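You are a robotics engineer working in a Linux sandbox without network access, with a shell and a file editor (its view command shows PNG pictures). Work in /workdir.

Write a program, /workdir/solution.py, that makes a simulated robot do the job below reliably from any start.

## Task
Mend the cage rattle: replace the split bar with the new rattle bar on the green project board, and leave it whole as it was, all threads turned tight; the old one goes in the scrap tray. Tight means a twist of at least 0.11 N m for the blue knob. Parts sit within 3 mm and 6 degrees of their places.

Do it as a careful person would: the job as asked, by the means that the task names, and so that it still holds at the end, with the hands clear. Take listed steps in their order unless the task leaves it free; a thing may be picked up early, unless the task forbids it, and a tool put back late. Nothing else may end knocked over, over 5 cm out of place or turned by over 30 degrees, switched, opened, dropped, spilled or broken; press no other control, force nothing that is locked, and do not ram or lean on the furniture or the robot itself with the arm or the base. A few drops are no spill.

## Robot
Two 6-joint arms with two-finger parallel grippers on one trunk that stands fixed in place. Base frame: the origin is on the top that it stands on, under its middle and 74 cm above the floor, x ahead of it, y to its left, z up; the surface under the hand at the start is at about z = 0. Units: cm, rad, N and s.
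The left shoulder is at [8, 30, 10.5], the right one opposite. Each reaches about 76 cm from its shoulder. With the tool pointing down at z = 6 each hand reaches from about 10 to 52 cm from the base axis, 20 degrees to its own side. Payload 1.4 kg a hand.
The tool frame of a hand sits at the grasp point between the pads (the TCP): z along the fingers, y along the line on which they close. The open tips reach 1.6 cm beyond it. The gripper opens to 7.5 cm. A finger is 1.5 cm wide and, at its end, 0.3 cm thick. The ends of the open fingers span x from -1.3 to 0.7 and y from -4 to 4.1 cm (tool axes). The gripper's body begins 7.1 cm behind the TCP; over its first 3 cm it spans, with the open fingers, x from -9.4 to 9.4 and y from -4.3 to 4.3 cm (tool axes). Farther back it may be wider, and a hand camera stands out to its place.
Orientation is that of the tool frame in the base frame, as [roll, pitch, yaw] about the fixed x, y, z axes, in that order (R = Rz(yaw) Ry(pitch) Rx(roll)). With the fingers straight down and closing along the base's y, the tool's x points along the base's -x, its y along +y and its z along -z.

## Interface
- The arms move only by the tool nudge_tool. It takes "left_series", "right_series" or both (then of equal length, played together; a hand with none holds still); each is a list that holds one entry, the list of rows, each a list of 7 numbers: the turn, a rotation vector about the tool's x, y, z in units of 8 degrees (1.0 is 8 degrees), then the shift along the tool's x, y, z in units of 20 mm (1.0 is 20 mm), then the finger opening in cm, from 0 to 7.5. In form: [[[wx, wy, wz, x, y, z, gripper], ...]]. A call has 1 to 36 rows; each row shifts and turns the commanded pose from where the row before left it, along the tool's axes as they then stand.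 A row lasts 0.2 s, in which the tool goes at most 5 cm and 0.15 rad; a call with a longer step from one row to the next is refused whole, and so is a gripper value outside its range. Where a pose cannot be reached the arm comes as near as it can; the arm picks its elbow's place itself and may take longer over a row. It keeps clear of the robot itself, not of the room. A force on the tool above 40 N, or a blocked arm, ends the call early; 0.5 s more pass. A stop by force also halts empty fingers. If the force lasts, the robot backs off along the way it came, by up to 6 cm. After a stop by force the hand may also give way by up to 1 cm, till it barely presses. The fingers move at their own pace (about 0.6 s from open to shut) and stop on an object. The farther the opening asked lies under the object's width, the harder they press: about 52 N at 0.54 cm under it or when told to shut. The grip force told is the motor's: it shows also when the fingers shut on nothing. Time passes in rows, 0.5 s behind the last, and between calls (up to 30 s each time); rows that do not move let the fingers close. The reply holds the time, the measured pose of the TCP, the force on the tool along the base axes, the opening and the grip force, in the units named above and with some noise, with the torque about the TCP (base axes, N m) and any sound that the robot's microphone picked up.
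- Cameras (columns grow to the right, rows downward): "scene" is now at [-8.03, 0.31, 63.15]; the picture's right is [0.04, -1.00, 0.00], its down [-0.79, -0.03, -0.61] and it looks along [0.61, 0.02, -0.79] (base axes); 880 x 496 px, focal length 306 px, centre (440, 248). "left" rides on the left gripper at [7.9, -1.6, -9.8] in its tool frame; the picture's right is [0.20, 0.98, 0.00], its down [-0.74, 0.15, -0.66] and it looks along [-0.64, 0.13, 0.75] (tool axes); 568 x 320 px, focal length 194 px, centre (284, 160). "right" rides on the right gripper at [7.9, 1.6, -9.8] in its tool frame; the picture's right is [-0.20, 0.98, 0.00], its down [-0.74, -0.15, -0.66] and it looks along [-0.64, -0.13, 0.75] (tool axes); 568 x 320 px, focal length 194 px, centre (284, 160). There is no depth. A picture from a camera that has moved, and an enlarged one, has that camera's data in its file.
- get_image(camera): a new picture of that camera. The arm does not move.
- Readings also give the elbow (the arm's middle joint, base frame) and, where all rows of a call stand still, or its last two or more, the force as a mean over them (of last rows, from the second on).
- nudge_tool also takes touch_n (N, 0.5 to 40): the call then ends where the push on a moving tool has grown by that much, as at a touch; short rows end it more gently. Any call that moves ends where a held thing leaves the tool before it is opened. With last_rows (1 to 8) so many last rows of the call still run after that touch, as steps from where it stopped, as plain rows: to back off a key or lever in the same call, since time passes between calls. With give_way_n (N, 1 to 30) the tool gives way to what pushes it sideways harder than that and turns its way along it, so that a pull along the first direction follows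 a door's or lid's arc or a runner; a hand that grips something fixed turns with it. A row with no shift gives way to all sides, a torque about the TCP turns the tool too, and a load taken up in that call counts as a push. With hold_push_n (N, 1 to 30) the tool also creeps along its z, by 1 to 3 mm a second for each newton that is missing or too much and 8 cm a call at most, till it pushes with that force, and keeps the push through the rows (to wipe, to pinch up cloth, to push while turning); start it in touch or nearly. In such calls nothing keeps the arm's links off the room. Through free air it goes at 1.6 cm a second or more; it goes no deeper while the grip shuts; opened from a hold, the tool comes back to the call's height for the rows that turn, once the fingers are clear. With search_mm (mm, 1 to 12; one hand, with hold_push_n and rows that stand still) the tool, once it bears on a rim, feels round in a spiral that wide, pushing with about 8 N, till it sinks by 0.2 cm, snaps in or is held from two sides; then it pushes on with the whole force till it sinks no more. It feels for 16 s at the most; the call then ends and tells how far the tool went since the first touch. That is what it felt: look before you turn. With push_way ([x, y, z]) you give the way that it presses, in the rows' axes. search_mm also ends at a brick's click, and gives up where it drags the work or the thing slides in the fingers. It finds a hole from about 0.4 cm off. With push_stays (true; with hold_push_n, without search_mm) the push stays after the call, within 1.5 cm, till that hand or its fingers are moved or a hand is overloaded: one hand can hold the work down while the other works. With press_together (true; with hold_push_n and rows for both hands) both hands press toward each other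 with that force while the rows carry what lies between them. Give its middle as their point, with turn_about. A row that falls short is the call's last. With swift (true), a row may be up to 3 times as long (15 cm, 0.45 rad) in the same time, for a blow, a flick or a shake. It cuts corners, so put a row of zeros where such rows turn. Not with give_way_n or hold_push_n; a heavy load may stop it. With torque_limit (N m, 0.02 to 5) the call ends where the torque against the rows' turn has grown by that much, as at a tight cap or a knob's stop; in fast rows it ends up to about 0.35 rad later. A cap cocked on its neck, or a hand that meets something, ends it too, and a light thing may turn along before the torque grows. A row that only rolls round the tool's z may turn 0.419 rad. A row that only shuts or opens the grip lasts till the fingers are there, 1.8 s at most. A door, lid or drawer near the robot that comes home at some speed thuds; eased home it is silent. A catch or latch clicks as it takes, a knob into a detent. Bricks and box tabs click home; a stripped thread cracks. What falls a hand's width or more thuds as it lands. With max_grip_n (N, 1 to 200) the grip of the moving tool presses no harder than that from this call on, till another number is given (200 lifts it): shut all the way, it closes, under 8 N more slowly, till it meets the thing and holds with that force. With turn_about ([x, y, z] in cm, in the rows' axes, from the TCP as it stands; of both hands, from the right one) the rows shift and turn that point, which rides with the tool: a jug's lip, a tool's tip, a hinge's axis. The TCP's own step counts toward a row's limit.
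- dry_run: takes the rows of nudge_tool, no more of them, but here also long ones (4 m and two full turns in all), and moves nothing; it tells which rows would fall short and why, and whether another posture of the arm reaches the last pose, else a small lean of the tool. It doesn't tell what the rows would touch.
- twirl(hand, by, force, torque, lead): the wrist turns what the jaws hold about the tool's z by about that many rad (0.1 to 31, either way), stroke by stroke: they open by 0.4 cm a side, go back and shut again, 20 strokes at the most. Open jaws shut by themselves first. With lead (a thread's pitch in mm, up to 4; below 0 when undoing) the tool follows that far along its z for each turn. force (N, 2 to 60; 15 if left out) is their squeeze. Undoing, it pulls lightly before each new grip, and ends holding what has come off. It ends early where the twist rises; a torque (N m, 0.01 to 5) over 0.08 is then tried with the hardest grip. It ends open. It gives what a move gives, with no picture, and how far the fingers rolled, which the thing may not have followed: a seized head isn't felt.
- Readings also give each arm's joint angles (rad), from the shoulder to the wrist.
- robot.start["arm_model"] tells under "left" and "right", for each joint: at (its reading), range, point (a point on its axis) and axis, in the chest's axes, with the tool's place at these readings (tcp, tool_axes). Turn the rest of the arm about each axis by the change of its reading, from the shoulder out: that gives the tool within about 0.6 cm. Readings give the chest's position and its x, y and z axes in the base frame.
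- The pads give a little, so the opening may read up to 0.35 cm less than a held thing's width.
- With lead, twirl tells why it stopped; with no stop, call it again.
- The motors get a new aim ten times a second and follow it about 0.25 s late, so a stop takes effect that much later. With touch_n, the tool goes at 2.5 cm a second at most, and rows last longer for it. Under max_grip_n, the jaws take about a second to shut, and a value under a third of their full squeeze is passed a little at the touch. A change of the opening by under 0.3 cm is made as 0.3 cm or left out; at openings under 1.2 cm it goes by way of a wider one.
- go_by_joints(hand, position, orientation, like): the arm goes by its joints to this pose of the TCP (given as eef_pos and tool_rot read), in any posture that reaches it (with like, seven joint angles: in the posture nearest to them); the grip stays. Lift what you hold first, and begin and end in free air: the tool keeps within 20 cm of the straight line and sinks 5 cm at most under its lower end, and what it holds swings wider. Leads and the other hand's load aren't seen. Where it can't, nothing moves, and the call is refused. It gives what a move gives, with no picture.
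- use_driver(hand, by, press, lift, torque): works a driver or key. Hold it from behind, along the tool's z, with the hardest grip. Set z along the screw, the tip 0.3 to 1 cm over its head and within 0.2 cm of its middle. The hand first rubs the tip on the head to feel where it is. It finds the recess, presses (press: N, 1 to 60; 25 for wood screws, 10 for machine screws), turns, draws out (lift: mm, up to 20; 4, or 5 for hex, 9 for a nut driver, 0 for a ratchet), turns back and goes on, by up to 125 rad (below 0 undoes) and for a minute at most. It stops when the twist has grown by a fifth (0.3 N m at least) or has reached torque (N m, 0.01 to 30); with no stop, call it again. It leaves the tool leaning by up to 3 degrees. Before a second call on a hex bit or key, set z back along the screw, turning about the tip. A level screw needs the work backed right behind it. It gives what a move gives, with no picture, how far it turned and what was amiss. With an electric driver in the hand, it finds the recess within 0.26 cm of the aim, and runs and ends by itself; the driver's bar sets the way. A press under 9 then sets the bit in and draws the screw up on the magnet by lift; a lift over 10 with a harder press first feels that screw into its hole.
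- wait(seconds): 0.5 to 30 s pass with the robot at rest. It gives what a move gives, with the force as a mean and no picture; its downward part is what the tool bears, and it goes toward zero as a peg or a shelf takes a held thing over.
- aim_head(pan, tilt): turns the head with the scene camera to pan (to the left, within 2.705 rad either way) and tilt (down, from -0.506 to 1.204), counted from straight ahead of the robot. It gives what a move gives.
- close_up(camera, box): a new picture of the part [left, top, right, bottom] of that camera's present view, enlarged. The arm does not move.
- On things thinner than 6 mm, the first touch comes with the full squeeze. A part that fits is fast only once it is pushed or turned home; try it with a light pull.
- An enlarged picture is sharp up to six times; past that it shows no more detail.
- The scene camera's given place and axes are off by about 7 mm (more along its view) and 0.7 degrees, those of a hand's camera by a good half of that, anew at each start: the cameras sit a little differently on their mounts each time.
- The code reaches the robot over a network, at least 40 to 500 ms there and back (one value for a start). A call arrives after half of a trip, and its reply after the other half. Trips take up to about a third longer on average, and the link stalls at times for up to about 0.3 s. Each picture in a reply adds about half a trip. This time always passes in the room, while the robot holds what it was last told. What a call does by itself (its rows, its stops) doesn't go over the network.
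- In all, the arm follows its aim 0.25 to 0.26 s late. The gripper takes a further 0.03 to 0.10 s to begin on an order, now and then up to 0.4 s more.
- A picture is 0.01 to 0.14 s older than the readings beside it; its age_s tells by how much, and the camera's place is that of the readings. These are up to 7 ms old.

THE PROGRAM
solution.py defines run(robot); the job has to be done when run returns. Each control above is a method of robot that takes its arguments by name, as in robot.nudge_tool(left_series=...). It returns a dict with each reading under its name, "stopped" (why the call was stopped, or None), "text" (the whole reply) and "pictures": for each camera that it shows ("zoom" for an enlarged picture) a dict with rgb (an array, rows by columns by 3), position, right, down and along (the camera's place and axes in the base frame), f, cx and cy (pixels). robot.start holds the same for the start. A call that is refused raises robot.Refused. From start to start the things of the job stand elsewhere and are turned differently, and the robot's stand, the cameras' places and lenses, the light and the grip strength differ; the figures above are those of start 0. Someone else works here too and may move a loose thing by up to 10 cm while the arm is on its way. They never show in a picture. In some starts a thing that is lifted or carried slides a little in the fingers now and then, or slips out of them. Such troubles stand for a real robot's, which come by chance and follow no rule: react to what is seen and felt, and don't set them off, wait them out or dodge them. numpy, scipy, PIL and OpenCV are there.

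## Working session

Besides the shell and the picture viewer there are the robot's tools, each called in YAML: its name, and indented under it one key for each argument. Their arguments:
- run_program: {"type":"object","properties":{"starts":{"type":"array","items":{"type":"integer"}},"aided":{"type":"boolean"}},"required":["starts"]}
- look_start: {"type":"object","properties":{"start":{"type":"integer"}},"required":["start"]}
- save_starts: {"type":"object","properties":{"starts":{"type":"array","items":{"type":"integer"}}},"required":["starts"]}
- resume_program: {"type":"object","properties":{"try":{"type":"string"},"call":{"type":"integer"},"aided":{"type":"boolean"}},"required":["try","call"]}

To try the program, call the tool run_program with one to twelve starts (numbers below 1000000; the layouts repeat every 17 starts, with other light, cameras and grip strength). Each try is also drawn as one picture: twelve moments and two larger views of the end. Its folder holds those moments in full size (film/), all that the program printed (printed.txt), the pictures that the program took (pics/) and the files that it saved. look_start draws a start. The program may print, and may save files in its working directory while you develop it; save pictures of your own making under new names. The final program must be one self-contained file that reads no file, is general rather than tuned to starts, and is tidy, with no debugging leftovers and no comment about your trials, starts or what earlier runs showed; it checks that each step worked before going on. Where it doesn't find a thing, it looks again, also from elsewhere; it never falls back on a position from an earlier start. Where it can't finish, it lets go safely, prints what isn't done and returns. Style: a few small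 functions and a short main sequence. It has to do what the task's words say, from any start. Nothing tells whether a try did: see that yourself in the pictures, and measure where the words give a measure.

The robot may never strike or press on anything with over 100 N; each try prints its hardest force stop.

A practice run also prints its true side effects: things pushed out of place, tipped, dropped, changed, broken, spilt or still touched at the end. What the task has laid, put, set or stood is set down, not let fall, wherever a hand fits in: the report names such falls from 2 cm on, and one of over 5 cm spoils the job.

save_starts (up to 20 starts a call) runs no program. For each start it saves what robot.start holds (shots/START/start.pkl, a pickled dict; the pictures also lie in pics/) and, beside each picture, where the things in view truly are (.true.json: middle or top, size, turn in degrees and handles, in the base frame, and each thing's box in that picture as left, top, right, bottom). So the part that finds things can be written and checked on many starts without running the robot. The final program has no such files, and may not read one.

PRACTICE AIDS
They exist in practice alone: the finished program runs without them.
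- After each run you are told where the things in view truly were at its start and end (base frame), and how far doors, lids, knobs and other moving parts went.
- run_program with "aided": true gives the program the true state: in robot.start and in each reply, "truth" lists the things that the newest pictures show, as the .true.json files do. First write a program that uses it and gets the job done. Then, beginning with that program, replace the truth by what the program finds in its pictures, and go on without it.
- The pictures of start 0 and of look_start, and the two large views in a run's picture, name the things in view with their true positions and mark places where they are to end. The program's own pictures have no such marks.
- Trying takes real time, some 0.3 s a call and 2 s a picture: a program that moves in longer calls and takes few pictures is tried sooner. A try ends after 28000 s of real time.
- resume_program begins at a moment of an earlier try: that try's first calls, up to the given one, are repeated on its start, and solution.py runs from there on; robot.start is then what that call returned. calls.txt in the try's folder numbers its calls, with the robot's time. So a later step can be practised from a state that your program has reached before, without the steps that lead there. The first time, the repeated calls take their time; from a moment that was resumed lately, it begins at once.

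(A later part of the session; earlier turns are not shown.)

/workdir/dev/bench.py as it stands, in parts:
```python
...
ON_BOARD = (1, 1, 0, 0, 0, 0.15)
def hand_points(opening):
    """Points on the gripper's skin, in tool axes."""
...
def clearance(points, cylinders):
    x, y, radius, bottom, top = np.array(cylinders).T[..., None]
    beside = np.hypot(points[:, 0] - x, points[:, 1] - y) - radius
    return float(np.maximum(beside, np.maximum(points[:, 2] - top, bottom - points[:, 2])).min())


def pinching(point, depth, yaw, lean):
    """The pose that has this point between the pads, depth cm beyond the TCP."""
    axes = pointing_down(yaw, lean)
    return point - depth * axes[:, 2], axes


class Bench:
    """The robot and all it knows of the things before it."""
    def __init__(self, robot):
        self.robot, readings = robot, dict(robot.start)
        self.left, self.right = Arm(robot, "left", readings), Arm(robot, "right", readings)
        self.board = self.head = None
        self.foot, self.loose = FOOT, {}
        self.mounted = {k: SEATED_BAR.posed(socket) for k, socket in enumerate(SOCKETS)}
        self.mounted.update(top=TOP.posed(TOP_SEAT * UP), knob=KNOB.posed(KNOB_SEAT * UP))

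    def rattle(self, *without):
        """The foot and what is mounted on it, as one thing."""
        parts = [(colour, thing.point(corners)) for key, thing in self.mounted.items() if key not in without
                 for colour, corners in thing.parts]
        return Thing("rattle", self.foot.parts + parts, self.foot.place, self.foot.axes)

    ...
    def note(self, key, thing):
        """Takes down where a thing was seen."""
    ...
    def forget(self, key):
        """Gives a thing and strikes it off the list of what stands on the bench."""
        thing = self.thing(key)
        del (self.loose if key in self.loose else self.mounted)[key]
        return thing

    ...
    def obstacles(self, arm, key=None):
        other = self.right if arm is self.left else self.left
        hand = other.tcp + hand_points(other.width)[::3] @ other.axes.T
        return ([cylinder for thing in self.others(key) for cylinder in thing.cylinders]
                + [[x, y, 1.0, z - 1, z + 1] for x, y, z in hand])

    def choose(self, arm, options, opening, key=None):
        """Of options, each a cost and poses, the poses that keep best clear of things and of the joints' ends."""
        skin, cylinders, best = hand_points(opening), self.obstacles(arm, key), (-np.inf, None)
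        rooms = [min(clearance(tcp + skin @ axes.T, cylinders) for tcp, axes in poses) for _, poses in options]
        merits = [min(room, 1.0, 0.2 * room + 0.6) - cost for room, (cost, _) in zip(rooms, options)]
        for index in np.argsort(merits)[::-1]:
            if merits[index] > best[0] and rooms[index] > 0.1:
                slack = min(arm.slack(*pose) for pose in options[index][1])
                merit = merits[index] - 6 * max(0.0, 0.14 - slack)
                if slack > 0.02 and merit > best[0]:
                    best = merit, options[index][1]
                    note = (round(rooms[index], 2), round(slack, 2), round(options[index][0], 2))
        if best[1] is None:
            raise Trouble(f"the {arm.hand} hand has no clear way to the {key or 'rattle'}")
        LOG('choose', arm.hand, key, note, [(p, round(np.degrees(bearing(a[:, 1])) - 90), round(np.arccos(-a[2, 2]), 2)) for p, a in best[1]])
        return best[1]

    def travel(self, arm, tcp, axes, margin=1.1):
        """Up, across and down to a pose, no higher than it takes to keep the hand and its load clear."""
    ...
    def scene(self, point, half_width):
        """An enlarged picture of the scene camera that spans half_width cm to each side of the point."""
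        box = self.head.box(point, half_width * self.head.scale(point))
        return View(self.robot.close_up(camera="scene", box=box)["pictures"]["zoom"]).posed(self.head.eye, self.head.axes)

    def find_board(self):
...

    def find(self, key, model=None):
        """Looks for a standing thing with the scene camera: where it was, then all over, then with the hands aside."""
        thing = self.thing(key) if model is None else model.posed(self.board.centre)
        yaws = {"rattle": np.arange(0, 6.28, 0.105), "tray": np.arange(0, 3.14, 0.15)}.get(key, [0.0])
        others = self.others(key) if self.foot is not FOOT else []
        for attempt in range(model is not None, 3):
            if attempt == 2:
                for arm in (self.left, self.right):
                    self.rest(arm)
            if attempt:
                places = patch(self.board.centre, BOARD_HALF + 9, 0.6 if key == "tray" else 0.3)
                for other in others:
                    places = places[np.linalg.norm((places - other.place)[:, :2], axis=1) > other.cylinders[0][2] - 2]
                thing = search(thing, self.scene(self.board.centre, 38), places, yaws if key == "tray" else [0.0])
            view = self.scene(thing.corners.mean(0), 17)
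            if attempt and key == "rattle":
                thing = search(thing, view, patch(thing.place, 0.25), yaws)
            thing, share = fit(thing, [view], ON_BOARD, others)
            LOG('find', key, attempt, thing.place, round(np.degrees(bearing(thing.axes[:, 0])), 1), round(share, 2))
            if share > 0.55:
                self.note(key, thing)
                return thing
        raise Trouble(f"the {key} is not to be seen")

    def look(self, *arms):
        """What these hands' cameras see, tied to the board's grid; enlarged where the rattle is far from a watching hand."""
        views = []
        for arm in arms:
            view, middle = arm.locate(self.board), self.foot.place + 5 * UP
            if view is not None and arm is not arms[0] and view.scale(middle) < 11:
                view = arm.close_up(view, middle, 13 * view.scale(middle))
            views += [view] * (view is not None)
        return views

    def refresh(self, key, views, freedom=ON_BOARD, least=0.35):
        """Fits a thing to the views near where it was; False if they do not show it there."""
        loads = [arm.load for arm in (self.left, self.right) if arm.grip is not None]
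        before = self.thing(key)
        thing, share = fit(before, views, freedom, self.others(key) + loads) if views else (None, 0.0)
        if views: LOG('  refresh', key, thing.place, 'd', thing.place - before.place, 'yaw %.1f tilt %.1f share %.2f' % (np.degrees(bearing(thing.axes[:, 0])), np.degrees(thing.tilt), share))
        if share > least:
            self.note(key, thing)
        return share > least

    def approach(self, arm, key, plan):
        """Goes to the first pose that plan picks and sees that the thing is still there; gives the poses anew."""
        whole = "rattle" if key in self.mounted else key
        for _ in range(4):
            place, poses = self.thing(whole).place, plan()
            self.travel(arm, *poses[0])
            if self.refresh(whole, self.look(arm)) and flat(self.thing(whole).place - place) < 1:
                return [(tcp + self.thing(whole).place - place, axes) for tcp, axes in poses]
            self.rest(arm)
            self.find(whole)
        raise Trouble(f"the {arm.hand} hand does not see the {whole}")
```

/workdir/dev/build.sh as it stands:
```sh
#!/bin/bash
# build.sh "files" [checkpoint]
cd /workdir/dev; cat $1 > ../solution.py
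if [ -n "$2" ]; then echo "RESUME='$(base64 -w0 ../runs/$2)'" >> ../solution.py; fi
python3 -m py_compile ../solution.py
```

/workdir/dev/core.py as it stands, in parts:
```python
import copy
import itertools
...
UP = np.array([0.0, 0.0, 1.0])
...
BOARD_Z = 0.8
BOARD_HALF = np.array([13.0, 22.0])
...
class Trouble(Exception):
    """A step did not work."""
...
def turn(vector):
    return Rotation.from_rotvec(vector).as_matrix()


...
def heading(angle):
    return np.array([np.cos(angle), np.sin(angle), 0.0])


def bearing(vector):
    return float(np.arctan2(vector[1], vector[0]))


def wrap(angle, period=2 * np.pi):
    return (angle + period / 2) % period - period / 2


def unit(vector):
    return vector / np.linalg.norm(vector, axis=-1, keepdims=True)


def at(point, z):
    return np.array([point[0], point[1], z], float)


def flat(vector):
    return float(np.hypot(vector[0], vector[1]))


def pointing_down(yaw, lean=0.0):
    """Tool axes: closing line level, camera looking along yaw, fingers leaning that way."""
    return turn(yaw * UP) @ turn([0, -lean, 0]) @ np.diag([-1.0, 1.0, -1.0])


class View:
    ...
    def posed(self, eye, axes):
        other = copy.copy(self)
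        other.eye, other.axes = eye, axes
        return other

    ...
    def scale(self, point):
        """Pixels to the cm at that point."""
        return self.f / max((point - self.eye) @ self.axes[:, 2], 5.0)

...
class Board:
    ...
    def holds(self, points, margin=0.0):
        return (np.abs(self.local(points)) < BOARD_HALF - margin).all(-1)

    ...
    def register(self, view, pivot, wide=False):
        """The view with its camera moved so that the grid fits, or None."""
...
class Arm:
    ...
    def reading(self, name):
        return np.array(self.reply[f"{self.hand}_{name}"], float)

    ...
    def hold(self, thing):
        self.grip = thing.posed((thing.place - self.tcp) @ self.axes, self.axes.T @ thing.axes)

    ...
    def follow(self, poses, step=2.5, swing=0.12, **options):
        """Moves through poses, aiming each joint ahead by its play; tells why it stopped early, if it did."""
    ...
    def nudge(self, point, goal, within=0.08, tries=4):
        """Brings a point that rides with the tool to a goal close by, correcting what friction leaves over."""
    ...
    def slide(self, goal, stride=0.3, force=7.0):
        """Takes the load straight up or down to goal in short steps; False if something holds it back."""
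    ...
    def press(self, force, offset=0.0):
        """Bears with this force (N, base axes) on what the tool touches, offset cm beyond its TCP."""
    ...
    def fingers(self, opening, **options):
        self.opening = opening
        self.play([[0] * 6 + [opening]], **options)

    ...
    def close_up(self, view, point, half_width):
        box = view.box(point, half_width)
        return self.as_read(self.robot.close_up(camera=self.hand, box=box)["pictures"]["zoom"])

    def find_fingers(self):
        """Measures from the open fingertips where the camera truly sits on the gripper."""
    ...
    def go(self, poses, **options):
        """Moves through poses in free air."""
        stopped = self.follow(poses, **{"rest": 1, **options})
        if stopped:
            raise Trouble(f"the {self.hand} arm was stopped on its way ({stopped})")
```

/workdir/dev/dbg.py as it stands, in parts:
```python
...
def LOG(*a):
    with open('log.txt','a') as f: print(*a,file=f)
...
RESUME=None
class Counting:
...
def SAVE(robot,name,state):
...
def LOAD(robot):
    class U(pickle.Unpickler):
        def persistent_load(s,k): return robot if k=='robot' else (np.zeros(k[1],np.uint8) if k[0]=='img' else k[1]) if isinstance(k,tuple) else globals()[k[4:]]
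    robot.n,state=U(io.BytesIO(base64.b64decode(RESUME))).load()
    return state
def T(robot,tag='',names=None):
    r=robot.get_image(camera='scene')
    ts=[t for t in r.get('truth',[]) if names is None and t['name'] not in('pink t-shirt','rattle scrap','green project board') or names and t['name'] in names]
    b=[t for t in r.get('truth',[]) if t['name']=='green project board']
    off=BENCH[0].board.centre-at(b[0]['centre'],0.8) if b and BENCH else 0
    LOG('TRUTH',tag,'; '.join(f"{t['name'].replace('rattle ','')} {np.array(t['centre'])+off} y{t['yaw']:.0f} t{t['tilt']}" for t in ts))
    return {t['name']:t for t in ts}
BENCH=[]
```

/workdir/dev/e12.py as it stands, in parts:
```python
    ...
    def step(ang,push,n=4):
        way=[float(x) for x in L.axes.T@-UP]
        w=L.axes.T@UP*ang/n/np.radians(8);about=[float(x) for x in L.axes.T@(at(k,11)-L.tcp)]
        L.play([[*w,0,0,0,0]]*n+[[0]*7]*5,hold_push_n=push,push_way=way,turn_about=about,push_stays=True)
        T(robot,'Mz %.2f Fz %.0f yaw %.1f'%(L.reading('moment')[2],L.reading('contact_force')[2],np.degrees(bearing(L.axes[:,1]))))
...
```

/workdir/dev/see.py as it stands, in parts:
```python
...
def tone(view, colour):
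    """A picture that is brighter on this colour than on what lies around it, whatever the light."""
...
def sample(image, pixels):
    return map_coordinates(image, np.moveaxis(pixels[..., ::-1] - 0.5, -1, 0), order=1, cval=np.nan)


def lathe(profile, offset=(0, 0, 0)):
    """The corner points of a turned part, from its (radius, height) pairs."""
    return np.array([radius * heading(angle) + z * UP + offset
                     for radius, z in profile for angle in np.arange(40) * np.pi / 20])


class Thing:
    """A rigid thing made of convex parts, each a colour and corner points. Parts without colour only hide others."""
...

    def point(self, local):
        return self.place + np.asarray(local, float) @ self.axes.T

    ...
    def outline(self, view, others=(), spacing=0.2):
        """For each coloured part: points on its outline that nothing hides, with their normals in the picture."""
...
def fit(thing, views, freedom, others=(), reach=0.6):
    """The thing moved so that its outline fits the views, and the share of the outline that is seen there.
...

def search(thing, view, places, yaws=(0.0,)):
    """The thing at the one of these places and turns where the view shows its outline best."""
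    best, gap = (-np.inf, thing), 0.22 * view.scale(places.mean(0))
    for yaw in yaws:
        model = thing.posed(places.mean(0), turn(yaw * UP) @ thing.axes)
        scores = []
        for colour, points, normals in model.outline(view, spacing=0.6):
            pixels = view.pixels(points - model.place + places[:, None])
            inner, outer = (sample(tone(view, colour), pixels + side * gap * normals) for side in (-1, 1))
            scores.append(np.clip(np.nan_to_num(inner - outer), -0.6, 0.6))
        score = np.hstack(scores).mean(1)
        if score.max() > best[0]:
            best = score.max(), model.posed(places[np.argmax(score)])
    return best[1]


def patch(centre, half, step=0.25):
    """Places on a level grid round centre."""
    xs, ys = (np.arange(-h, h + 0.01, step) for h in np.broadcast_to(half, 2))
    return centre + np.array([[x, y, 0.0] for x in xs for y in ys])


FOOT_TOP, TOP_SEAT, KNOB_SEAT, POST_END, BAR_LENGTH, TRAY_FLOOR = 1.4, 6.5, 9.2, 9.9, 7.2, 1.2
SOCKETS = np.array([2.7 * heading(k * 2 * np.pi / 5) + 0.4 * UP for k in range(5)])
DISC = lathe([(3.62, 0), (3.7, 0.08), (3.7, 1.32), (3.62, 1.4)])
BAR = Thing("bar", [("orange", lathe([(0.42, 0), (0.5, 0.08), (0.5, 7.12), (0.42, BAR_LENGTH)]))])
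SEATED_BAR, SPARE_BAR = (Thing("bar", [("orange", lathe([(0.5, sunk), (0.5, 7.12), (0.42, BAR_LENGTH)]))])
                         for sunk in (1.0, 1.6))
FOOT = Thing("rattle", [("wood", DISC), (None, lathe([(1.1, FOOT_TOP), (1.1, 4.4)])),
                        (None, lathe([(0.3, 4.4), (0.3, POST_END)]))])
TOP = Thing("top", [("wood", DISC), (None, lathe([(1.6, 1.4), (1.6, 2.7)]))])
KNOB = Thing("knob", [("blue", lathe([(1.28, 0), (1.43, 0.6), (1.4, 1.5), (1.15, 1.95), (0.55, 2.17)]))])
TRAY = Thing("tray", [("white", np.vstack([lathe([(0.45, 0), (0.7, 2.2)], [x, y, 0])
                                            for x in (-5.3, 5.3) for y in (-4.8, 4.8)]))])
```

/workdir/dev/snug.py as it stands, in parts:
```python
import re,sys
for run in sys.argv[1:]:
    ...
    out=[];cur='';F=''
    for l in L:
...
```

View /tmp/a.png

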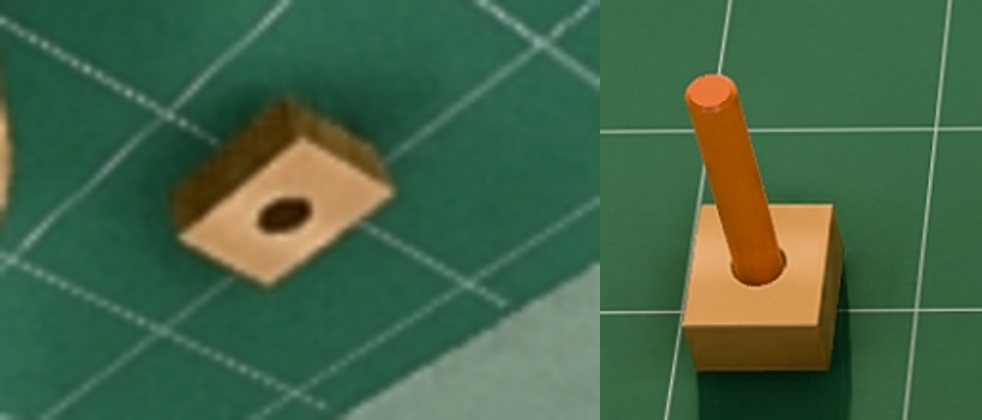

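```bash
cd /workdir/dev; cp see.py see_v4.py; python3 - <<'EOF'
s=open('see.py').read()
i=s.index("def search(");j=s.index("def patch(")
s=s[:i]+'''def search(thing, view, places, yaws=(0.0,), others=()):
    """The thing at the one of these places and turns where the view, the others left out, shows its outline best."""
    best, gap = (-np.inf, thing), 0.22 * view.scale(places.mean(0))
    taken = np.zeros(view.rgb.shape[:2], np.float32)
    for other in others:
        for _, corners in other.parts:
            cv2.fillConvexPoly(taken, cv2.convexHull(np.int32(view.pixels(other.point(corners)))), np.nan)
    for yaw in yaws:
        model = thing.posed(places.mean(0), turn(yaw * UP) @ thing.axes)
        scores = []
        for colour, points, normals in model.outline(view, spacing=0.6):
            pixels = view.pixels(points - model.place + places[:, None])
            inner, outer = (sample(tone(view, colour) + taken, pixels + side * gap * normals) for side in (-1, 1))
            scores.append(np.clip(np.nan_to_num(inner - outer), -0.6, 0.6))
        score = np.hstack(scores).mean(1)
        if score.max() > best[0]:
            best = score.max(), model.posed(places[np.argmax(score)])
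    return best[1]


'''+s[j:]
s=s.replace('''    def point(self, local):''','''    def named(self, name):
        return Thing(name, self.parts, self.place, self.axes)

    def point(self, local):''')
s=s.replace('''TRAY = Thing(''','''BLOCK = Thing("block", [(None, lathe([(2.1, 0), (2.1, 1.6)]))])
TRAY = Thing(''')
s=s.replace('SEATED_BAR, SPARE_BAR = (Thing("bar",','SEATED_BAR, SPARE_BAR = (Thing("new bar",')
open('see.py','w').write(s)

s=open('bench.py').read()
s=s.replace("        self.foot, self.loose = FOOT, {}\n","        self.foot, self.loose, self.gap = FOOT, {}, None\n")
i=s.index("    def find(self, key");j=s.index("    def look(self")
s=s[:i]+'''    def floor(self, places):
        """The places, each at the height of what lies there: table, board, tray or the rattle's top."""
        places = np.c_[places[:, :2], BOARD_Z * self.board.holds(places)]
        if "tray" in self.loose:
            places[self.in_tray(places), 2] = self.loose["tray"].place[2] + TRAY_FLOOR
        if "top" in self.mounted:
            on_top = np.linalg.norm((places - self.foot.place)[:, :2], axis=1) < 3.7
            places[on_top, 2] = self.thing("top").place[2] + FOOT_TOP
        return places

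    def in_tray(self, points):
        tray = self.loose["tray"]
        return (np.abs((points - tray.place) @ tray.axes)[..., :2] < TRAY_HALF).all(-1)

    def guesses(self, key, thing, others):
        """Where and how a thing may be, from a picture of the whole board."""
        view = self.scene(self.board.centre, 38)
        view = self.board.register(view, self.board.centre) or view
        self.head, others = self.head.posed(view.eye, view.axes), [other for other in others if other.name != "tray"]
        places = patch(self.board.centre, BOARD_HALF + 9, 0.6 if key == "tray" else 0.3)
        upright, lying = turn(thing.yaw * UP), turn([0, np.pi / 2, 0])
        if key in ("rattle", "tray"):
            places[:, 2] *= self.board.holds(places)
            thing = search(thing, view, places, np.arange(0, 3.14, 0.15) if key == "tray" else [0.0], others)
            if key == "rattle":
                half = np.pi / 5 if all(k in self.mounted for k in range(5)) else np.pi
                thing = search(thing, self.scene(thing.corners.mean(0), 17), patch(thing.place, 0.25), np.arange(-half, half, 0.1))
            return [thing]
        if "block" not in self.loose:
            return [search(thing, view, places, others=others)]
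        places = self.floor(places)
        if key == "top":
            homes = [thing.posed(self.foot.point((TOP_SEAT + rise) * UP), upright) for rise in (0, 1.1)]
            return homes + [search(thing.posed(thing.place, upright), view, places, others=others)]
        if key == "knob":
            return [KNOB.posed(self.foot.point((KNOB_SEAT + 0.6) * UP)), search(KNOB, view, places, others=others),
                    search(KNOB.posed(thing.place, lying), view, places + 1.42 * UP, np.arange(0, 6.28, 0.35), others)]
        homes = [SPARE_BAR.posed(self.loose["block"].place)] * (key == "new bar")
        homes += [SEATED_BAR.posed(self.foot.point(SOCKETS[self.gap]))] if self.gap is not None else []
        bars = [search(BAR, view, places, others=others),
                search(BAR.posed(thing.place, lying), view, places + 0.5 * UP, np.arange(0, 3.14, 0.09), others)]
        return [bar.named(key) for bar in homes + bars]

    def find(self, key, model=None):
        """Looks for a thing with the scene camera: where it was, then all over, then with the hands aside."""
        last = self.thing(key) if model is None else model
        others = self.others(key) if self.foot is not FOOT else []
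        for attempt in range(model is not None, 3):
            if attempt == 2:
                for arm in (self.left, self.right):
                    self.rest(arm)
            fits = [fit(guess, [self.scene(guess.corners.mean(0), 17)], ON_BOARD, others)
                    for guess in (self.guesses(key, last, others) if attempt else [last])]
            for thing, share in fits: LOG('find', key, attempt, thing.place, 'yaw %.1f' % np.degrees(thing.yaw), thing.axes[:, 2], round(share, 2))
            thing, share = max(fits, key=lambda pair: pair[1])
            if share > 0.55:
                self.note(key, thing)
                return thing
        raise Trouble(f"the {key} is not to be seen")

'''+s[j:]
s=s.replace("""            if self.refresh(whole, self.look(arm)) and""","""            if self.refresh(whole, self.look(arm)) and""")
s=s.replace("""                    note = (round(rooms[index], 2), round(slack, 2), round(options[index][0], 2))
""","""                    note = (round(rooms[index], 2), round(slack, 2), round(options[index][0], 2))  # dbg
""")
s=s.replace("""        if views: LOG('  refresh', key, thing.place, 'd', thing.place - before.place,""","""        if views: LOG('  refresh', key, thing.place, 'd', thing.place - before.place,""")
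open('bench.py','w').write(s)
s=open('see.py').read()
s=s.replace("FOOT_TOP, TOP_SEAT, KNOB_SEAT, POST_END, BAR_LENGTH, TRAY_FLOOR = 1.4, 6.5, 9.2, 9.9, 7.2, 1.2\n","FOOT_TOP, TOP_SEAT, KNOB_SEAT, POST_END, BAR_LENGTH = 1.4, 6.5, 9.2, 9.9, 7.2\nTRAY_FLOOR, TRAY_HALF = 0.4, np.array([5.3, 4.8])\n")
s=s.replace("""np.vstack([lathe([(0.45, 0), (0.7, 2.2)], [x, y, 0])
                                            for x in (-5.3, 5.3) for y in (-4.8, 4.8)]))])""","""np.vstack([lathe([(0.45, 0), (0.7, 2.2)], [*(TRAY_HALF * [x, y]), 0])
                                            for x in (-1, 1) for y in (-1, 1)]))])""")
open('see.py','w').write(s)
EOF
cat > job.py <<'EOF'


# ---------------------------------------------------------------- handling

# How a thing is held: where on it the pads close, how far beyond the TCP, the opening, its width and the squeeze.
Grasp = collections.namedtuple("Grasp", "height depth opening width squeeze")
KNOB_GRASP, TOP_GRASP = Grasp(1.05, 0.95, 4.4, 2.65, 40), Grasp(2.2, 1.1, 4.6, 3.0, 30)
BAR_GRASP, LYING_BAR_GRASP = Grasp(6.3, 0.6, 2.4, 0.95, 25), Grasp(6.3, 1.45, 2.4, 0.95, 25)
IN_HAND = (0.3, 0.3, 0.3, 0.06, 0.06, 0.06)


def grasp_of(thing):
    return {"knob": KNOB_GRASP, "top": TOP_GRASP}.get(thing.name, LYING_BAR_GRASP if thing.tilt > 1 else BAR_GRASP)


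def grasp_option(thing, yaw, lean, cost):
    grasp = grasp_of(thing)
    tcp, axes = pinching(thing.point(grasp.height * UP), grasp.depth, yaw, lean)
    return cost, [(tcp + 3.5 * UP, axes), (tcp, axes)]


def shut_on(arm, thing):
    grasp = grasp_of(thing)
    arm.fingers(0, max_grip_n=grasp.squeeze)
    if abs(arm.width - grasp.width) > 0.4:
        arm.fingers(grasp.opening)
        raise Trouble(f"the {arm.hand} hand did not get hold of the {thing.name}")


def take(bench, arm, key, plan):
    """Shuts the hand on a thing, in the pose that plan picks."""
    grasp = grasp_of(bench.thing(key))
    arm.opening = grasp.opening
    axes = bench.approach(arm, key, plan)[-1][1]
    for above in (1.3, 0.0):
        pinch = bench.thing(key).point(grasp.height * UP)
        arm.go([(pinch - grasp.depth * axes[:, 2] + above * UP, axes)], step=1.0)
        bench.refresh(key, bench.look(arm), (0.3, 0.3, 0, 0, 0, 0))
        pads = arm.tcp + grasp.depth * arm.axes[:, 2]
        arm.nudge(pads, bench.thing(key).point(grasp.height * UP) + above * UP, 0.1 + 0.1 * above)
    shut_on(arm, bench.thing(key))
    arm.hold(bench.forget(key))


def draw_up(bench, arm):
    """Lifts the load straight up till it is clear of its hole or of the post."""
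    load = arm.load
    on_post = load.name in ("top", "knob") and flat(load.place - bench.foot.place) < 1.5
    rise = bench.foot.place[2] + POST_END + 0.7 - load.place[2] if on_post else 1.0 if load.name in ("top", "knob") else 2.2
    if rise > 0 and not arm.slide(load.place + rise * UP, stride=0.5):
        raise Trouble(f"the {load.name} does not come off")


def pick_up(bench, arm, key, leans, best_yaw=None):
    """Takes a standing thing from above, unless the hand holds it already. The first of the leans is preferred."""
    def plan():
        thing = bench.thing(key)
        facing = arm.facing(thing.place)
        options = [grasp_option(thing, yaw, lean, 0.1 * abs(yaw - facing) + 0.3 * abs(lean - leans[0])
                                + (0 if best_yaw is None else 0.4 * abs(wrap(yaw - best_yaw))))
                   for yaw in facing + np.arange(-1.65, 1.66, 0.15) for lean in leans]
        return bench.choose(arm, options, grasp_of(thing).opening, key)

    if arm.grip is None:
        take(bench, arm, key, plan)
        draw_up(bench, arm)


def pick_up_lying(bench, key):
    """Takes a thing that lies on its side, the fingers leaning toward its lower end; gives the arm that holds it."""
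    def plan():
        thing = bench.thing(key)
        ways = [thing] if key == "knob" else [thing, thing.posed(thing.point(BAR_LENGTH * UP), turn(np.pi * UP) @ thing.axes)]
        options = [grasp_option(way, bearing(-way.axes[:, 2]), lean, 0.6 - lean) for way in ways for lean in (0.6, 0.5, 0.4)]
        poses = bench.choose(arm, options, grasp_of(thing).opening, key)
        bench.note(key, min(ways, key=lambda way: way.axes[:, 2] @ poses[0][1][:, 2]))
        return poses

    for arm in sorted((bench.left, bench.right), key=lambda arm: flat(bench.thing(key).place - arm.base)):
        try:
            plan()
        except Trouble:
            continue
        take(bench, arm, key, plan)
        arm.slide(arm.load.place + 1.5 * UP, stride=0.5)
        return arm
    raise Trouble(f"neither hand can get at the fallen {key}")


def check_load(bench, arm, views):
    """Measures how the thing sits in the hand; it may have slid or swung between the pads."""
    before, pads = arm.load, arm.tcp + arm.axes[:, 2]
    if arm.width < 0.5:
        raise Trouble(f"the {before.name} has slipped out of the {arm.hand} hand")
    thing, share = fit(before, views, IN_HAND, bench.others())
    if views and share < 0.55:
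        swings = [turn(angle * arm.axes[:, 1]) for angle in (0, -0.15, 0.15, -0.3, 0.3)]
        guesses = [before.posed(pads + swing @ (before.place - pads) - sag * UP, swing @ before.axes)
                   for swing in swings for sag in (0, 0.6)]
        thing, share = max((fit(guess, views, IN_HAND, bench.others()) for guess in guesses), key=lambda pair: pair[1])
    LOG('  load', thing.name, thing.place, 'd', thing.place - before.place, 'axis', np.degrees(thing.axes[:2, 2]), 'share %.2f' % share)
    if share > 0.3:
        arm.hold(thing)
    return share > 0.3


def righted(arm):
    """Tool axes that have the load upright, or as nearly so as leaves it lower than the gripper."""
    spin = arm.load.tilt * unit(np.cross(arm.load.axes[:, 2], UP) + 1e-9)
    turned = (turn(share * spin) @ arm.axes for share in np.arange(1, 0, -0.03))
    return next((axes for axes in turned if (hand_points(0) @ axes[2]).min() > (arm.grip.corners @ axes[2]).min()), arm.axes)


def let_go(arm, rise):
    thing, arm.grip = arm.load, None
    arm.fingers(grasp_of(thing).opening)
    arm.go([(arm.tcp + rise * UP, arm.axes)], step=1.0)


def set_down(arm, floor, axes):
    """Lowers the load, with the tool turned so, till it bears on a floor of that height."""
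    place = at(arm.load.place, floor - ((arm.grip.corners - arm.grip.place) @ axes[2]).min())
    arm.go([(place + 0.5 * UP - axes @ arm.grip.place, axes)], step=1.0)
    arm.slide(place - 0.15 * UP, stride=0.2, force=6)


def park(bench, arm, distance):
    """Stands the load on a free spot of the board, about that far from the rattle and on the left hand's side."""
    load, cylinders, options, upright = arm.load, bench.obstacles(arm), [], righted(arm)
    radius, yaw = load.posed(load.place, np.eye(3)).cylinders[0][2], bearing(upright[:, 1]) - np.pi / 2
    for spot in patch(bench.board.centre, BOARD_HALF[1], 2.0):
        if bench.board.holds(spot, radius + 0.7) and flat(spot - arm.base) > 23 and clearance(np.array([spot + UP]), cylinders) > radius + 3:
            for swing in np.arange(-2, 2.01, 0.5):
                axes = turn((arm.facing(spot) + swing - yaw) * UP) @ upright
                cost = 0.05 * abs(flat(spot - bench.foot.place) - distance) + 0.04 * flat(spot - bench.left.base) + 0.05 * abs(swing)
                options.append((cost, [(spot + z * UP - axes @ arm.grip.place, axes) for z in (1.5, 0, 4)]))
    bench.travel(arm, *bench.choose(arm, options, grasp_of(load).opening + 1.5)[0])
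    check_load(bench, arm, bench.look(arm))
    set_down(arm, BOARD_Z, righted(arm))
    bench.note(load.name, arm.load.posed(at(arm.load.place, BOARD_Z), turn(arm.load.yaw * UP)))
    let_go(arm, 3.0)
    if not bench.refresh(load.name, bench.look(arm), least=0.6):
        bench.rest(arm)
        bench.find(load.name)


def watch(bench, arm, point, yaws):
    """Puts the hand where its camera looks at the point along one of these headings."""
    arm.opening = 7.5
    options = [(abs(slant) + 0.1 * abs(wrap(yaw - arm.facing(point))) + 0.02 * back,
                [(at(point, 13) - back * heading(yaw + slant), pointing_down(yaw + slant, 0.7))])
               for yaw in yaws for slant in np.arange(-0.9, 0.91, 0.15) for back in (15, 19)]
    bench.travel(arm, *bench.choose(arm, options, arm.opening)[0])


# ---------------------------------------------------------------- holding the foot down

def fingertip_radius(bench):
    return flat(bench.right.tcp + 1.6 * bench.right.axes[:, 2] - bench.foot.place)


def holds_foot(bench):
    return bench.right.reading("contact_force")[2] > 10 and fingertip_radius(bench) < 3.2


def hold_foot(bench):
    """The right hand's shut fingers bear on the foot, between two bars."""
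    def plan():
        options = []
        for socket in SOCKETS:
            inward = bearing(bench.foot.axes @ socket)
            for slant, aside, roll in itertools.product((0, -0.3, 0.3), (0, -0.2, 0.2), (1, -1)):
                tip = bench.foot.place + turn(inward * UP) @ [-2.5, aside, FOOT_TOP + 0.8]
                axes = pointing_down(inward + slant, 0.85) @ turn(roll * np.pi / 2 * UP)
                cost = 0.3 * abs(wrap(inward + slant - 1.25)) + 0.3 * abs(slant)
                options.append((cost + 0.05 * (axes[2, 1] < 0), [(tip - back * axes[:, 2], axes) for back in (7, 4, 1.6)]))
        return bench.choose(arm, options, 0.0)

    arm = bench.right
    if holds_foot(bench):
        return
    bench.rest(bench.left)
    arm.fingers(0, max_grip_n=40)
    _, near, there = bench.approach(arm, "rattle", plan)
    arm.go([near])
    bench.look(arm)
    arm.go([there], step=1.0)
    arm.nudge(arm.tcp, there[0], 0.12)
    arm.go([(there[0] - 0.9 * UP, there[1])], step=0.3)
    arm.press(-21 * UP, 1.6)
    bench.refresh("rattle", bench.look(arm))
    LOG('HOLD', fingertip_radius(bench), arm.reading("contact_force"))
    if not holds_foot(bench):
        raise Trouble("the right hand finds no hold on the foot")


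def release_foot(bench):
    arm = bench.right
    if arm.opening == 0 and arm.grip is None and fingertip_radius(bench) < 8:
        if arm.reading("contact_force")[2] < 9:
            arm.aimed = arm.angles
        arm.go([(arm.tcp + 1.4 * UP, arm.axes), (arm.tcp + 1.4 * UP - 7 * arm.axes[:, 2], arm.axes)], step=1.0)


# ---------------------------------------------------------------- turning the knob

def knob_arc(bench):
    """The widest stroke round the knob that the left hand can make, as poses counterclockwise from the knob's place."""
    place = bench.foot.point(KNOB_SEAT * UP)
    options = [(-half + 0.7 * lean + 0.1 * abs(middle),
                [pinching(place + KNOB_GRASP.height * UP, KNOB_GRASP.depth, bench.left.facing(place) + middle + yaw, lean)
                 for yaw in np.linspace(-half, half, 5)])
               for half in (1.05, 0.9, 0.7, 0.5) for lean in (0.3, 0.4, 0.5, 0.6) for middle in (0, -0.3, 0.3)]
    return [(tcp - place, axes) for tcp, axes in bench.choose(bench.left, options, KNOB_GRASP.opening, "knob")]


def sweep_of(arc):
    return wrap(bearing(arc[-1][1][:, 1]) - bearing(arc[0][1][:, 1]))


def round_knob(bench, arc):
    return [(bench.thing("knob").place + offset, axes) for offset, axes in arc]


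def reach_knob(bench, sense):
    """Brings the open left hand round the knob; gives the arc of a stroke, counterclockwise if sense is 1."""
    def plan():
        arc[:] = knob_arc(bench)[::sense]
        tcp, axes = round_knob(bench, arc)[0]
        return [(tcp + 3.5 * UP, axes), (tcp, axes)]

    arc, bench.left.opening = [], KNOB_GRASP.opening
    bench.left.go(bench.approach(bench.left, "knob", plan)[1:], step=1.0)
    bench.look(bench.left)
    return arc


def watch_knob(bench):
    """How high the knob stands over its seat."""
    for _ in range(2):
        views = bench.look(bench.left, bench.right)
        if bench.refresh("rattle", views) and bench.refresh("knob", views, (0, 0, 0.3, 0, 0, 0), 0.5):
            LOG('RISE', round(fingertip_radius(bench), 2), round(bench.mounted["knob"].place[2] - KNOB_SEAT, 3))
            T(bench.robot, 'stroke', KN)
            if not holds_foot(bench):
                raise Trouble("the right hand has lost its hold on the foot")
            return bench.mounted["knob"].place[2] - KNOB_SEAT
    raise Trouble("the knob is not on the rattle")


def grip_knob(bench, arc):
    bench.left.nudge(bench.left.tcp, round_knob(bench, arc)[0][0], 0.2, tries=2)
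    shut_on(bench.left, KNOB)
    bench.left.hold(bench.thing("knob"))


def twist(arm, angle, bear=0.0, **options):
    """Turns the load about its upright axis, aiming bear cm too low; tells why the turn stopped early, if it did."""
    centre, turns = arm.load.place, [turn(share * angle * UP) for share in (0, 0.25, 0.5, 0.75, 1)]
    return arm.follow([(centre + rotation @ (arm.tcp - centre) - bear * UP, rotation @ arm.axes) for rotation in turns],
                      rest=1, **options)


def snug(arm, limit):
    """Bears on the knob and turns it on in short steps; True once the twist at the wrist has passed limit."""
    arm.go([(arm.tcp - 0.3 * UP, arm.axes)])
    centre, tcp, axes, twists = arm.load.place, arm.tcp, arm.axes, [0.0]
    for angle in np.arange(1, 9) * -0.1:
        arm.go([(centre + turn(angle * UP) @ (tcp - centre), turn(angle * UP) @ axes)], rest=3)
        twists.append(arm.reading("moment")[2])
        LOG('SNUG', arm.reading("moment")[2], round(limit, 2))
        if np.mean(twists[-2:]) > limit:
            return True
    return False


def stroke_back(bench, arc):
    arm = bench.left
    arm.grip = None
    arm.fingers(KNOB_GRASP.opening)
    arm.go([pose for pose in round_knob(bench, arc)[::-1]
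            if np.trace(pose[1].T @ arc[0][1]) > np.trace(arm.axes.T @ arc[0][1]) + 0.02 or pose[1] is arc[0][1]])


def knob_is_free(bench):
    """Pulls lightly on the gripped knob and looks whether a gap opens between it and the top."""
    arm, start = bench.left, bench.left.load.place
    arm.slide(start + 0.5 * UP, stride=0.25, force=5)
    views = bench.look(arm, bench.right)
    knob, _ = fit(arm.load, views, (0.4, 0.4, 0.4, 0.06, 0.06, 0), [bench.rattle("knob")])
    top, _ = fit(bench.thing("top"), views, (0.4, 0.4, 0.3, 0.06, 0.06, 0), [bench.rattle("knob", "top"), knob])
    gap = (knob.place - top.place) @ top.axes[:, 2] - (KNOB_SEAT - TOP_SEAT)
    LOG('GAP', round(gap, 2), knob.place, top.place, np.degrees(top.axes[:2, 2]), arm.load.place)
    if gap > 0.8:
        bench.mounted.pop("knob", None)
        arm.hold(knob)
        return True
    arm.slide(at(arm.load.place, start[2]), force=8)
    return False


def unscrew(bench):
    """Turns the knob off the post; the left hand is left holding it."""
    arc = reach_knob(bench, 1)
    for _ in range(int(70 / sweep_of(arc))):
        rise = watch_knob(bench)
        grip_knob(bench, arc)
        if twist(bench.left, sweep_of(arc), bear=0.3 * (rise < 0.45)):
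            break
        if rise > 0.48 and knob_is_free(bench):
            return draw_up(bench, bench.left)
        stroke_back(bench, arc)
    raise Trouble("the knob does not come loose")


def screw_down(bench, arc):
    """Runs the knob down in long strokes, then tightens it in short steps."""
    arm, idle, close = bench.left, [], False
    for _ in range(int(80 / -sweep_of(arc))):
        rise = watch_knob(bench)
        grip_knob(bench, arc)
        if close or rise < 0.06:
            tight = snug(arm, np.median(idle or [0.08]) + 0.2)
        else:
            tight, close = False, twist(arm, sweep_of(arc), bear=0.3, torque_limit=0.17) and rise < 0.15
            idle.append(arm.reading("moment")[2])
        stroke_back(bench, arc)
        if tight and watch_knob(bench) < 0.12:
            return arm.go([(arm.tcp + 3.5 * UP, arm.axes)], step=1.0)
    raise Trouble("the knob does not get tight")


# ---------------------------------------------------------------- the split bar

def cracks(bench, view):
    """For each bar of the rattle: how many spots of it look pale or dark rather than orange, and how many are seen."""
    insets = np.array([0.12, 0.25, 0.38, 0.5]) * view.scale(bench.foot.place)
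    spots = [np.vstack([view.pixels(points) - inset * normals for inset in insets])
             for key in range(len(SOCKETS)) for _, points, normals in bench.thing(key).outline(view, bench.others(key))]
    level = 0.45 * np.nanmedian(sample(tone(view, "orange"), np.vstack(spots)))
    cracked = np.float32((tone(view, "orange") < level) & (view.rgb[..., 0] > view.rgb[..., 1]))
    return np.array([[np.nansum(sample(cracked, pixels)), len(pixels)] for pixels in spots])


def spot_split_bar(bench):
    """The socket of the one bar that is not plain orange all along."""
    counts, middle = np.zeros((len(SOCKETS), 2)), 4 * UP
    for swing in (0.0, 0.6, -0.6, 0.3):
        watch(bench, bench.right, bench.foot.place, [bench.right.facing(bench.foot.place) + 0.9 + swing])
        for view in bench.look(bench.right):
            view = bench.right.close_up(view, bench.foot.place + middle, 13 * view.scale(bench.foot.place))
            if bench.refresh("rattle", [view], least=0.5):
                counts += cracks(bench, view)
                break
        else:
            bench.find("rattle")
            counts = cracks(bench, bench.scene(bench.foot.place + middle, 17))
        shares = counts[:, 0] / np.maximum(counts[:, 1], 100)
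        LOG('DULL', 100 * shares, counts[:, 1])
        if shares.max() > 3 * np.sort(shares)[-2] + 0.025:
            return int(np.argmax(shares))
    raise Trouble("the split bar cannot be told from the others")


def outward(bench):
    return unit(at(bench.foot.axes @ SOCKETS[bench.gap], 0))


def lay_in_tray(bench, arm):
    """Rests the upright bar's lower end in the tray and lets it swing down between the loosened fingers."""
    def plan():
        tray, options = bench.thing("tray").place, []
        for swing, lean in itertools.product(np.arange(-1.2, 1.3, 0.3), (0.1, 0.25, 0.4, 0.55)):
            yaw = arm.facing(tray) + swing
            axes, end = pointing_down(yaw, lean), tray - 4 * heading(yaw) + (TRAY_FLOOR + 0.25) * UP
            slope = np.arccos((axes @ arm.grip.axes)[2, 2])
            arc = [(end + (BAR_GRASP.height - 0.1) * (np.sin(angle) * heading(yaw) + np.cos(angle) * UP)
                    - BAR_GRASP.depth * axes[:, 2], axes) for angle in np.linspace(slope, 1.39, 6)[1:]]
            first = end - axes @ arm.grip.place
            options.append((lean + 0.1 * abs(swing), [(first + 3 * UP, axes), (first, axes)] + arc))
        return bench.choose(arm, options, BAR_GRASP.opening, "tray")

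    _, first, *arc = bench.approach(arm, "tray", plan)
    arm.go([(first[0] + 0.6 * UP, first[1])], step=1.0)
    arm.slide(arm.load.place + first[0] - arm.tcp, force=5)
    arm.fingers(0, max_grip_n=5)
    arm.go(arc, step=0.6)
    T(bench.robot, 'laid', ('split bar', 'scrap tray'))


def lower_into_tray(bench, arm):
    """Sets a bar that is held level on the tray's floor."""
    def plan():
        tray, middle = bench.thing("tray").place, arm.grip.point(BAR_LENGTH / 2 * UP)
        turned = [(abs(yaw), turn(yaw * UP) @ arm.axes) for yaw in np.arange(-3, 3.01, 0.25)]
        options = [(0.1 * cost, [(tray + z * UP - axes @ middle, axes) for z in (4.5, 1)]) for cost, axes in turned]
        return bench.choose(arm, options, BAR_GRASP.opening, "tray")

    tcp, axes = bench.approach(arm, "tray", plan)[0]
    arm.go([(tcp, axes)])
    set_down(arm, bench.thing("tray").place[2] + TRAY_FLOOR, axes)


# ---------------------------------------------------------------- putting parts on the rattle

def placing_options(bench, arm, seat, yaws, hover):
    """Poses that have the load upright on a seat of the rattle, at these turns against the foot."""
    options = []
    for yaw in yaws:
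        axes = bench.foot.axes @ turn(yaw * UP) @ arm.grip.axes.T
        tcp = bench.foot.point(seat) - axes @ arm.grip.place
        swing = wrap(bearing(axes[:, 1]) - np.pi / 2 - arm.facing(tcp))
        options += [(0.1 * abs(swing), [(tcp + hover * UP, axes), (tcp, axes)])] * int(abs(swing) < 1.9)
    return options


def sight_load(bench, arm):
    """Measures the rattle and the load with both hands' cameras."""
    views = bench.look(arm, bench.right)
    if not bench.refresh("rattle", views):
        raise Trouble("the rattle is not where it was")
    if not check_load(bench, arm, views):
        raise Trouble(f"the {arm.grip.name} is not to be seen in the hand")


def aim_load(bench, arm, seat, height, yaw=None, lean=0.03):
    """Brings the load down to stand that high over a seat, at this turn against the foot, upright within lean."""
    sight_load(bench, arm)
    for _ in range(3):
        axes = turn((bench.foot.yaw + yaw) * UP) @ arm.grip.axes.T if yaw is not None else righted(arm) if arm.load.tilt > lean / 2 else arm.axes
        arm.go([(bench.foot.point(seat) + (height + 1.0) * UP - axes @ arm.grip.place, axes)], step=1.0)
        arm.slide(bench.foot.point(seat) + (height + 0.4) * UP, stride=0.25)
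        sight_load(bench, arm)
        if arm.load.tilt < lean and (yaw is None or abs(wrap(arm.load.yaw - bench.foot.yaw - yaw)) < 0.03):
            break
    arm.slide(bench.foot.point(seat) + height * UP, stride=0.2)
    arm.nudge(arm.load.place, at(bench.foot.point(seat), arm.load.place[2]), 0.08, tries=5)


def goes_down(bench, arm, seat, height=0.0):
    """Lowers the load till it bears on something; True if it has then come down to that height over its seat."""
    arm.slide(bench.foot.point(seat) + (height - 0.15) * UP, stride=0.25, force=6)
    sight_load(bench, arm)
    LOG('HOME', arm.load.place - bench.foot.point(seat))
    T(bench.robot, 'home')
    if np.linalg.norm(arm.load.place - bench.foot.point(seat) - height * UP) < 0.4:
        return True
    arm.slide(at(arm.load.place, bench.foot.point(seat)[2] + 1.6))
    return False


def over_post(bench, arm, yaw):
    """Threads the top over the post's end."""
    seat, clear = TOP_SEAT * UP, POST_END - TOP_SEAT
    for _ in range(4):
        aim_load(bench, arm, seat, clear + 0.2, yaw)
        if arm.slide(bench.foot.point(seat) + 2.3 * UP, force=6):
            return
        arm.slide(at(arm.load.place, bench.foot.point(seat)[2] + clear + 0.6))
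    raise Trouble("the top does not go over the post")


def start_knob(bench):
    """Sets the knob on the post and turns it till its thread has caught; gives the arc of the strokes."""
    arm, seat, arc = bench.left, KNOB_SEAT * UP, knob_arc(bench)[::-1]
    pick_up(bench, arm, "knob", [np.arccos(-arc[0][1][2, 2])])
    for _ in range(4):
        bench.travel(arm, bench.foot.point(seat) + arc[0][0] + 2.0 * UP, arc[0][1])
        aim_load(bench, arm, seat, 0.95, lean=0.06)
        if goes_down(bench, arm, seat, 0.5):
            bench.mounted["knob"] = KNOB.posed(seat + 0.55 * UP)
            twist(arm, sweep_of(arc))
            if not knob_is_free(bench):
                stroke_back(bench, arc)
                return arc
            draw_up(bench, arm)
    raise Trouble("the knob does not catch its thread")


# ---------------------------------------------------------------- the steps of the job

def survey(bench):
    """find the things on the board"""
    for arm in (bench.left, bench.right):
        for yaw in (0.6, 0.2, 1.0):
            side, arm.opening = np.sign(arm.base[1]), 7.5
            arm.go([(arm.base + [27, side, 15], pointing_down(yaw * side))])
            if arm.find_fingers():
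                break
        else:
            raise Trouble(f"the {arm.hand} camera does not see its fingers")
    bench.find_board()
    bench.find("rattle", bench.rattle())
    bench.find("tray", TRAY)
    bench.note("block", BLOCK.posed(bench.find("new bar", SPARE_BAR).place))


def put_aside(bench, key, distance):
    if bench.left.grip is not None or flat(bench.thing(key).place - bench.foot.place) < 4:
        pick_up(bench, bench.left, key, (0.3, 0.45, 0.6))
        park(bench, bench.left, distance)


def take_knob_off(bench):
    """take the knob off"""
    if "knob" in bench.mounted:
        hold_foot(bench)
        unscrew(bench)
    put_aside(bench, "knob", 22)


def take_top_off(bench):
    """take the top off"""
    put_aside(bench, "top", 11)


def scrap_split_bar(bench):
    """lay the split bar in the scrap tray"""
    bench.rest(bench.left)
    release_foot(bench)
    if bench.gap is None:
        bench.gap = spot_split_bar(bench)
        bench.mounted["split bar"] = bench.mounted.pop(bench.gap).named("split bar")
    arm = bench.right if bench.left.grip is None else bench.left
    if arm.grip is None and bench.thing("split bar").tilt > 1:
        if bench.in_tray(bench.thing("split bar").corners.mean(0)):
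            return
        arm = pick_up_lying(bench, "split bar")
    if arm.grip is None:
        pick_up(bench, arm, "split bar", (0.75, 0.6, 0.45, 0.3, 0.15))
        bench.travel(arm, arm.tcp + 3.5 * outward(bench), arm.axes, margin=0.5)
    (lower_into_tray if arm.load.tilt > 1 else lay_in_tray)(bench, arm)
    bench.note("split bar", arm.load)
    let_go(arm, 7.0)
    bench.rest(arm)
    if not bench.in_tray(bench.find("split bar", BAR).corners.mean(0)):
        raise Trouble("the split bar is not in the tray")


def fit_new_bar(bench):
    """stand the new bar in the free socket"""
    arm, seat, across = bench.left, SOCKETS[bench.gap], bearing(outward(bench)) + np.pi / 2
    watch(bench, bench.right, bench.foot.point(seat), [across, across + np.pi])
    pick_up(bench, arm, "new bar", (0.3, 0.15, 0.4))
    arm.grip = BAR.named("new bar").posed(arm.grip.place, arm.grip.axes)
    tcp, axes = bench.choose(arm, placing_options(bench, arm, seat, np.arange(0, 6.28, 0.1), 2.3), BAR_GRASP.opening)[0]
    bench.travel(arm, tcp + 3.5 * outward(bench), axes)
    for _ in range(4):
        aim_load(bench, arm, seat, 1.2)
        if goes_down(bench, arm, seat):
            bench.mounted[bench.gap] = SEATED_BAR.posed(seat)
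            return let_go(arm, 3.5)
    raise Trouble("the new bar does not go into its socket")


def put_top_back(bench):
    """put the top back"""
    arm, seat = bench.left, TOP_SEAT * UP
    hold_foot(bench)
    if arm.grip is None:
        pick_up(bench, arm, "top", (0.3, 0.45, 0.6), arm.facing(bench.foot.place) + bench.thing("top").yaw - bench.foot.yaw)
    options = [(cost + 0.5 * (k > 0), poses) for k in range(5)
               for cost, poses in placing_options(bench, arm, seat, [k * 2 * np.pi / 5], POST_END - TOP_SEAT + 0.8)]
    tcp, axes = bench.choose(arm, options, TOP_GRASP.opening)[0]
    yaw = bearing((axes @ arm.grip.axes)[:, 0]) - bench.foot.yaw
    bench.travel(arm, tcp, axes)
    over_post(bench, arm, yaw)
    for change in np.radians([0, 7, -7, 14, -14, 21, -21, 28, -28, 35]):
        aim_load(bench, arm, seat, 1.3, yaw + change)
        if goes_down(bench, arm, seat):
            bench.mounted["top"] = TOP.posed(seat)
            return let_go(arm, 3.5)
    raise Trouble("the top does not go down on the bars")


def put_knob_back(bench):
    """screw the knob on tight"""
    hold_foot(bench)
    screw_down(bench, reach_knob(bench, -1) if "knob" in bench.mounted else start_knob(bench))


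def finish(bench):
    """take the hands clear and see that the rattle stands whole"""
    bench.rest(bench.left)
    release_foot(bench)
    bench.rest(bench.right)
    bench.find("rattle")


STEPS = [survey, take_knob_off, take_top_off, scrap_split_bar, fit_new_bar, put_top_back, put_knob_back, finish]


# ---------------------------------------------------------------- mishaps

def clear_hands(bench):
    """Takes both hands off the work, with what they still hold; gives the things that they have lost."""
    lost = []
    for arm in (bench.left, bench.right):
        if arm.grip is not None and (arm.width < 0.5 or arm.grip.name in bench.mounted):
            lost += [arm.load] * (arm.grip.name not in bench.mounted)
            for thing in lost:
                bench.note(thing.name, thing.posed(at(thing.place, -20)))
            let_go(arm, 0.5)
        elif arm.grip is not None and flat(arm.load.place - bench.foot.place) < 4 and arm.load.place[2] < 10.7:
            draw_up(bench, arm)
    bench.rest(bench.left)
    release_foot(bench)
    bench.rest(bench.right)


def recover(bench):
    """After a mishap: looks anew where everything is, and stands up again what has fallen over."""
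    clear_hands(bench)
    for key in ["rattle"] + [key for key in bench.loose if key != "block"]:
        bench.find(key, bench.loose[key] if key in bench.loose and bench.loose[key].place[2] < -9 else None)
    for key in ("knob", "new bar"):
        holder = [arm for arm in (bench.left, bench.right) if arm.grip is not None and arm.grip.name == key]
        if key in bench.loose and bench.loose[key].tilt > 1:
            holder = [pick_up_lying(bench, key)]
        for arm in holder:
            if arm is bench.right or abs(arm.grip.axes[2, 2]) < 0.75:
                park(bench, arm, 15)
                bench.rest(arm)


def give_up(bench):
    """Sets down what the hands hold and takes them clear."""
    clear_hands(bench)
    for arm in (bench.left, bench.right):
        if arm.grip is not None:
            park(bench, arm, 15)
            bench.rest(arm)


def run(robot):
    robot = Counting(robot)  # dbg
    bench, steps, mishaps, upset = Bench(robot), list(STEPS), 0, False
    bench, steps = DEBUG(robot, bench, steps)  # dbg
    while steps and mishaps < 8:
        try:
            if upset and "block" in bench.loose or upset and bench.gap is not None:
                recover(bench)
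            upset = False
            steps[0](bench)
            steps.pop(0)
            DONE(bench, steps)  # dbg
        except (Trouble, robot.Refused) as trouble:
            print(f"While trying to {steps[0].__doc__}: {trouble}.")
            LOG('TROUBLE', steps[0].__name__, trouble); T(robot, 'trouble')
            mishaps, upset = mishaps + 1, True
    if steps:
        try:
            give_up(bench)
        except (Trouble, robot.Refused) as trouble:
            print(f"While letting go: {trouble}.")
        print("Not done: " + "; ".join(step.__doc__ for step in steps) + ".")
    else:
        print("The rattle is mended, its knob is tight and the split bar lies in the scrap tray.")
EOF
sed -i 's/^import copy$/import collections\nimport copy/' core.py
cat >> dbg.py <<'EOF'
KN = ('blue knob', 'rattle top', 'rattle foot')
def DEBUG(robot,bench,steps):
    if RESUME:
        bench=LOAD(robot); steps=steps[bench.done:]
    BENCH.append(bench)
    return bench,steps
def DONE(bench,steps):
    bench.done=len(STEPS)-len(steps); name=STEPS[bench.done-1].__name__
    T(bench.robot,name); SAVE(bench.robot,name,bench)
EOF
sed -i 's/cur=.R.+l.split()\[-1\]/cur="R"+l.split()[-1]+" r"+l.split()[-2]/' snug.py
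./build.sh "core.py see.py bench.py dbg.py job.py"; python3 -m pyflakes ../solution.py 2>/dev/null | head
```

```text
(no output)
```

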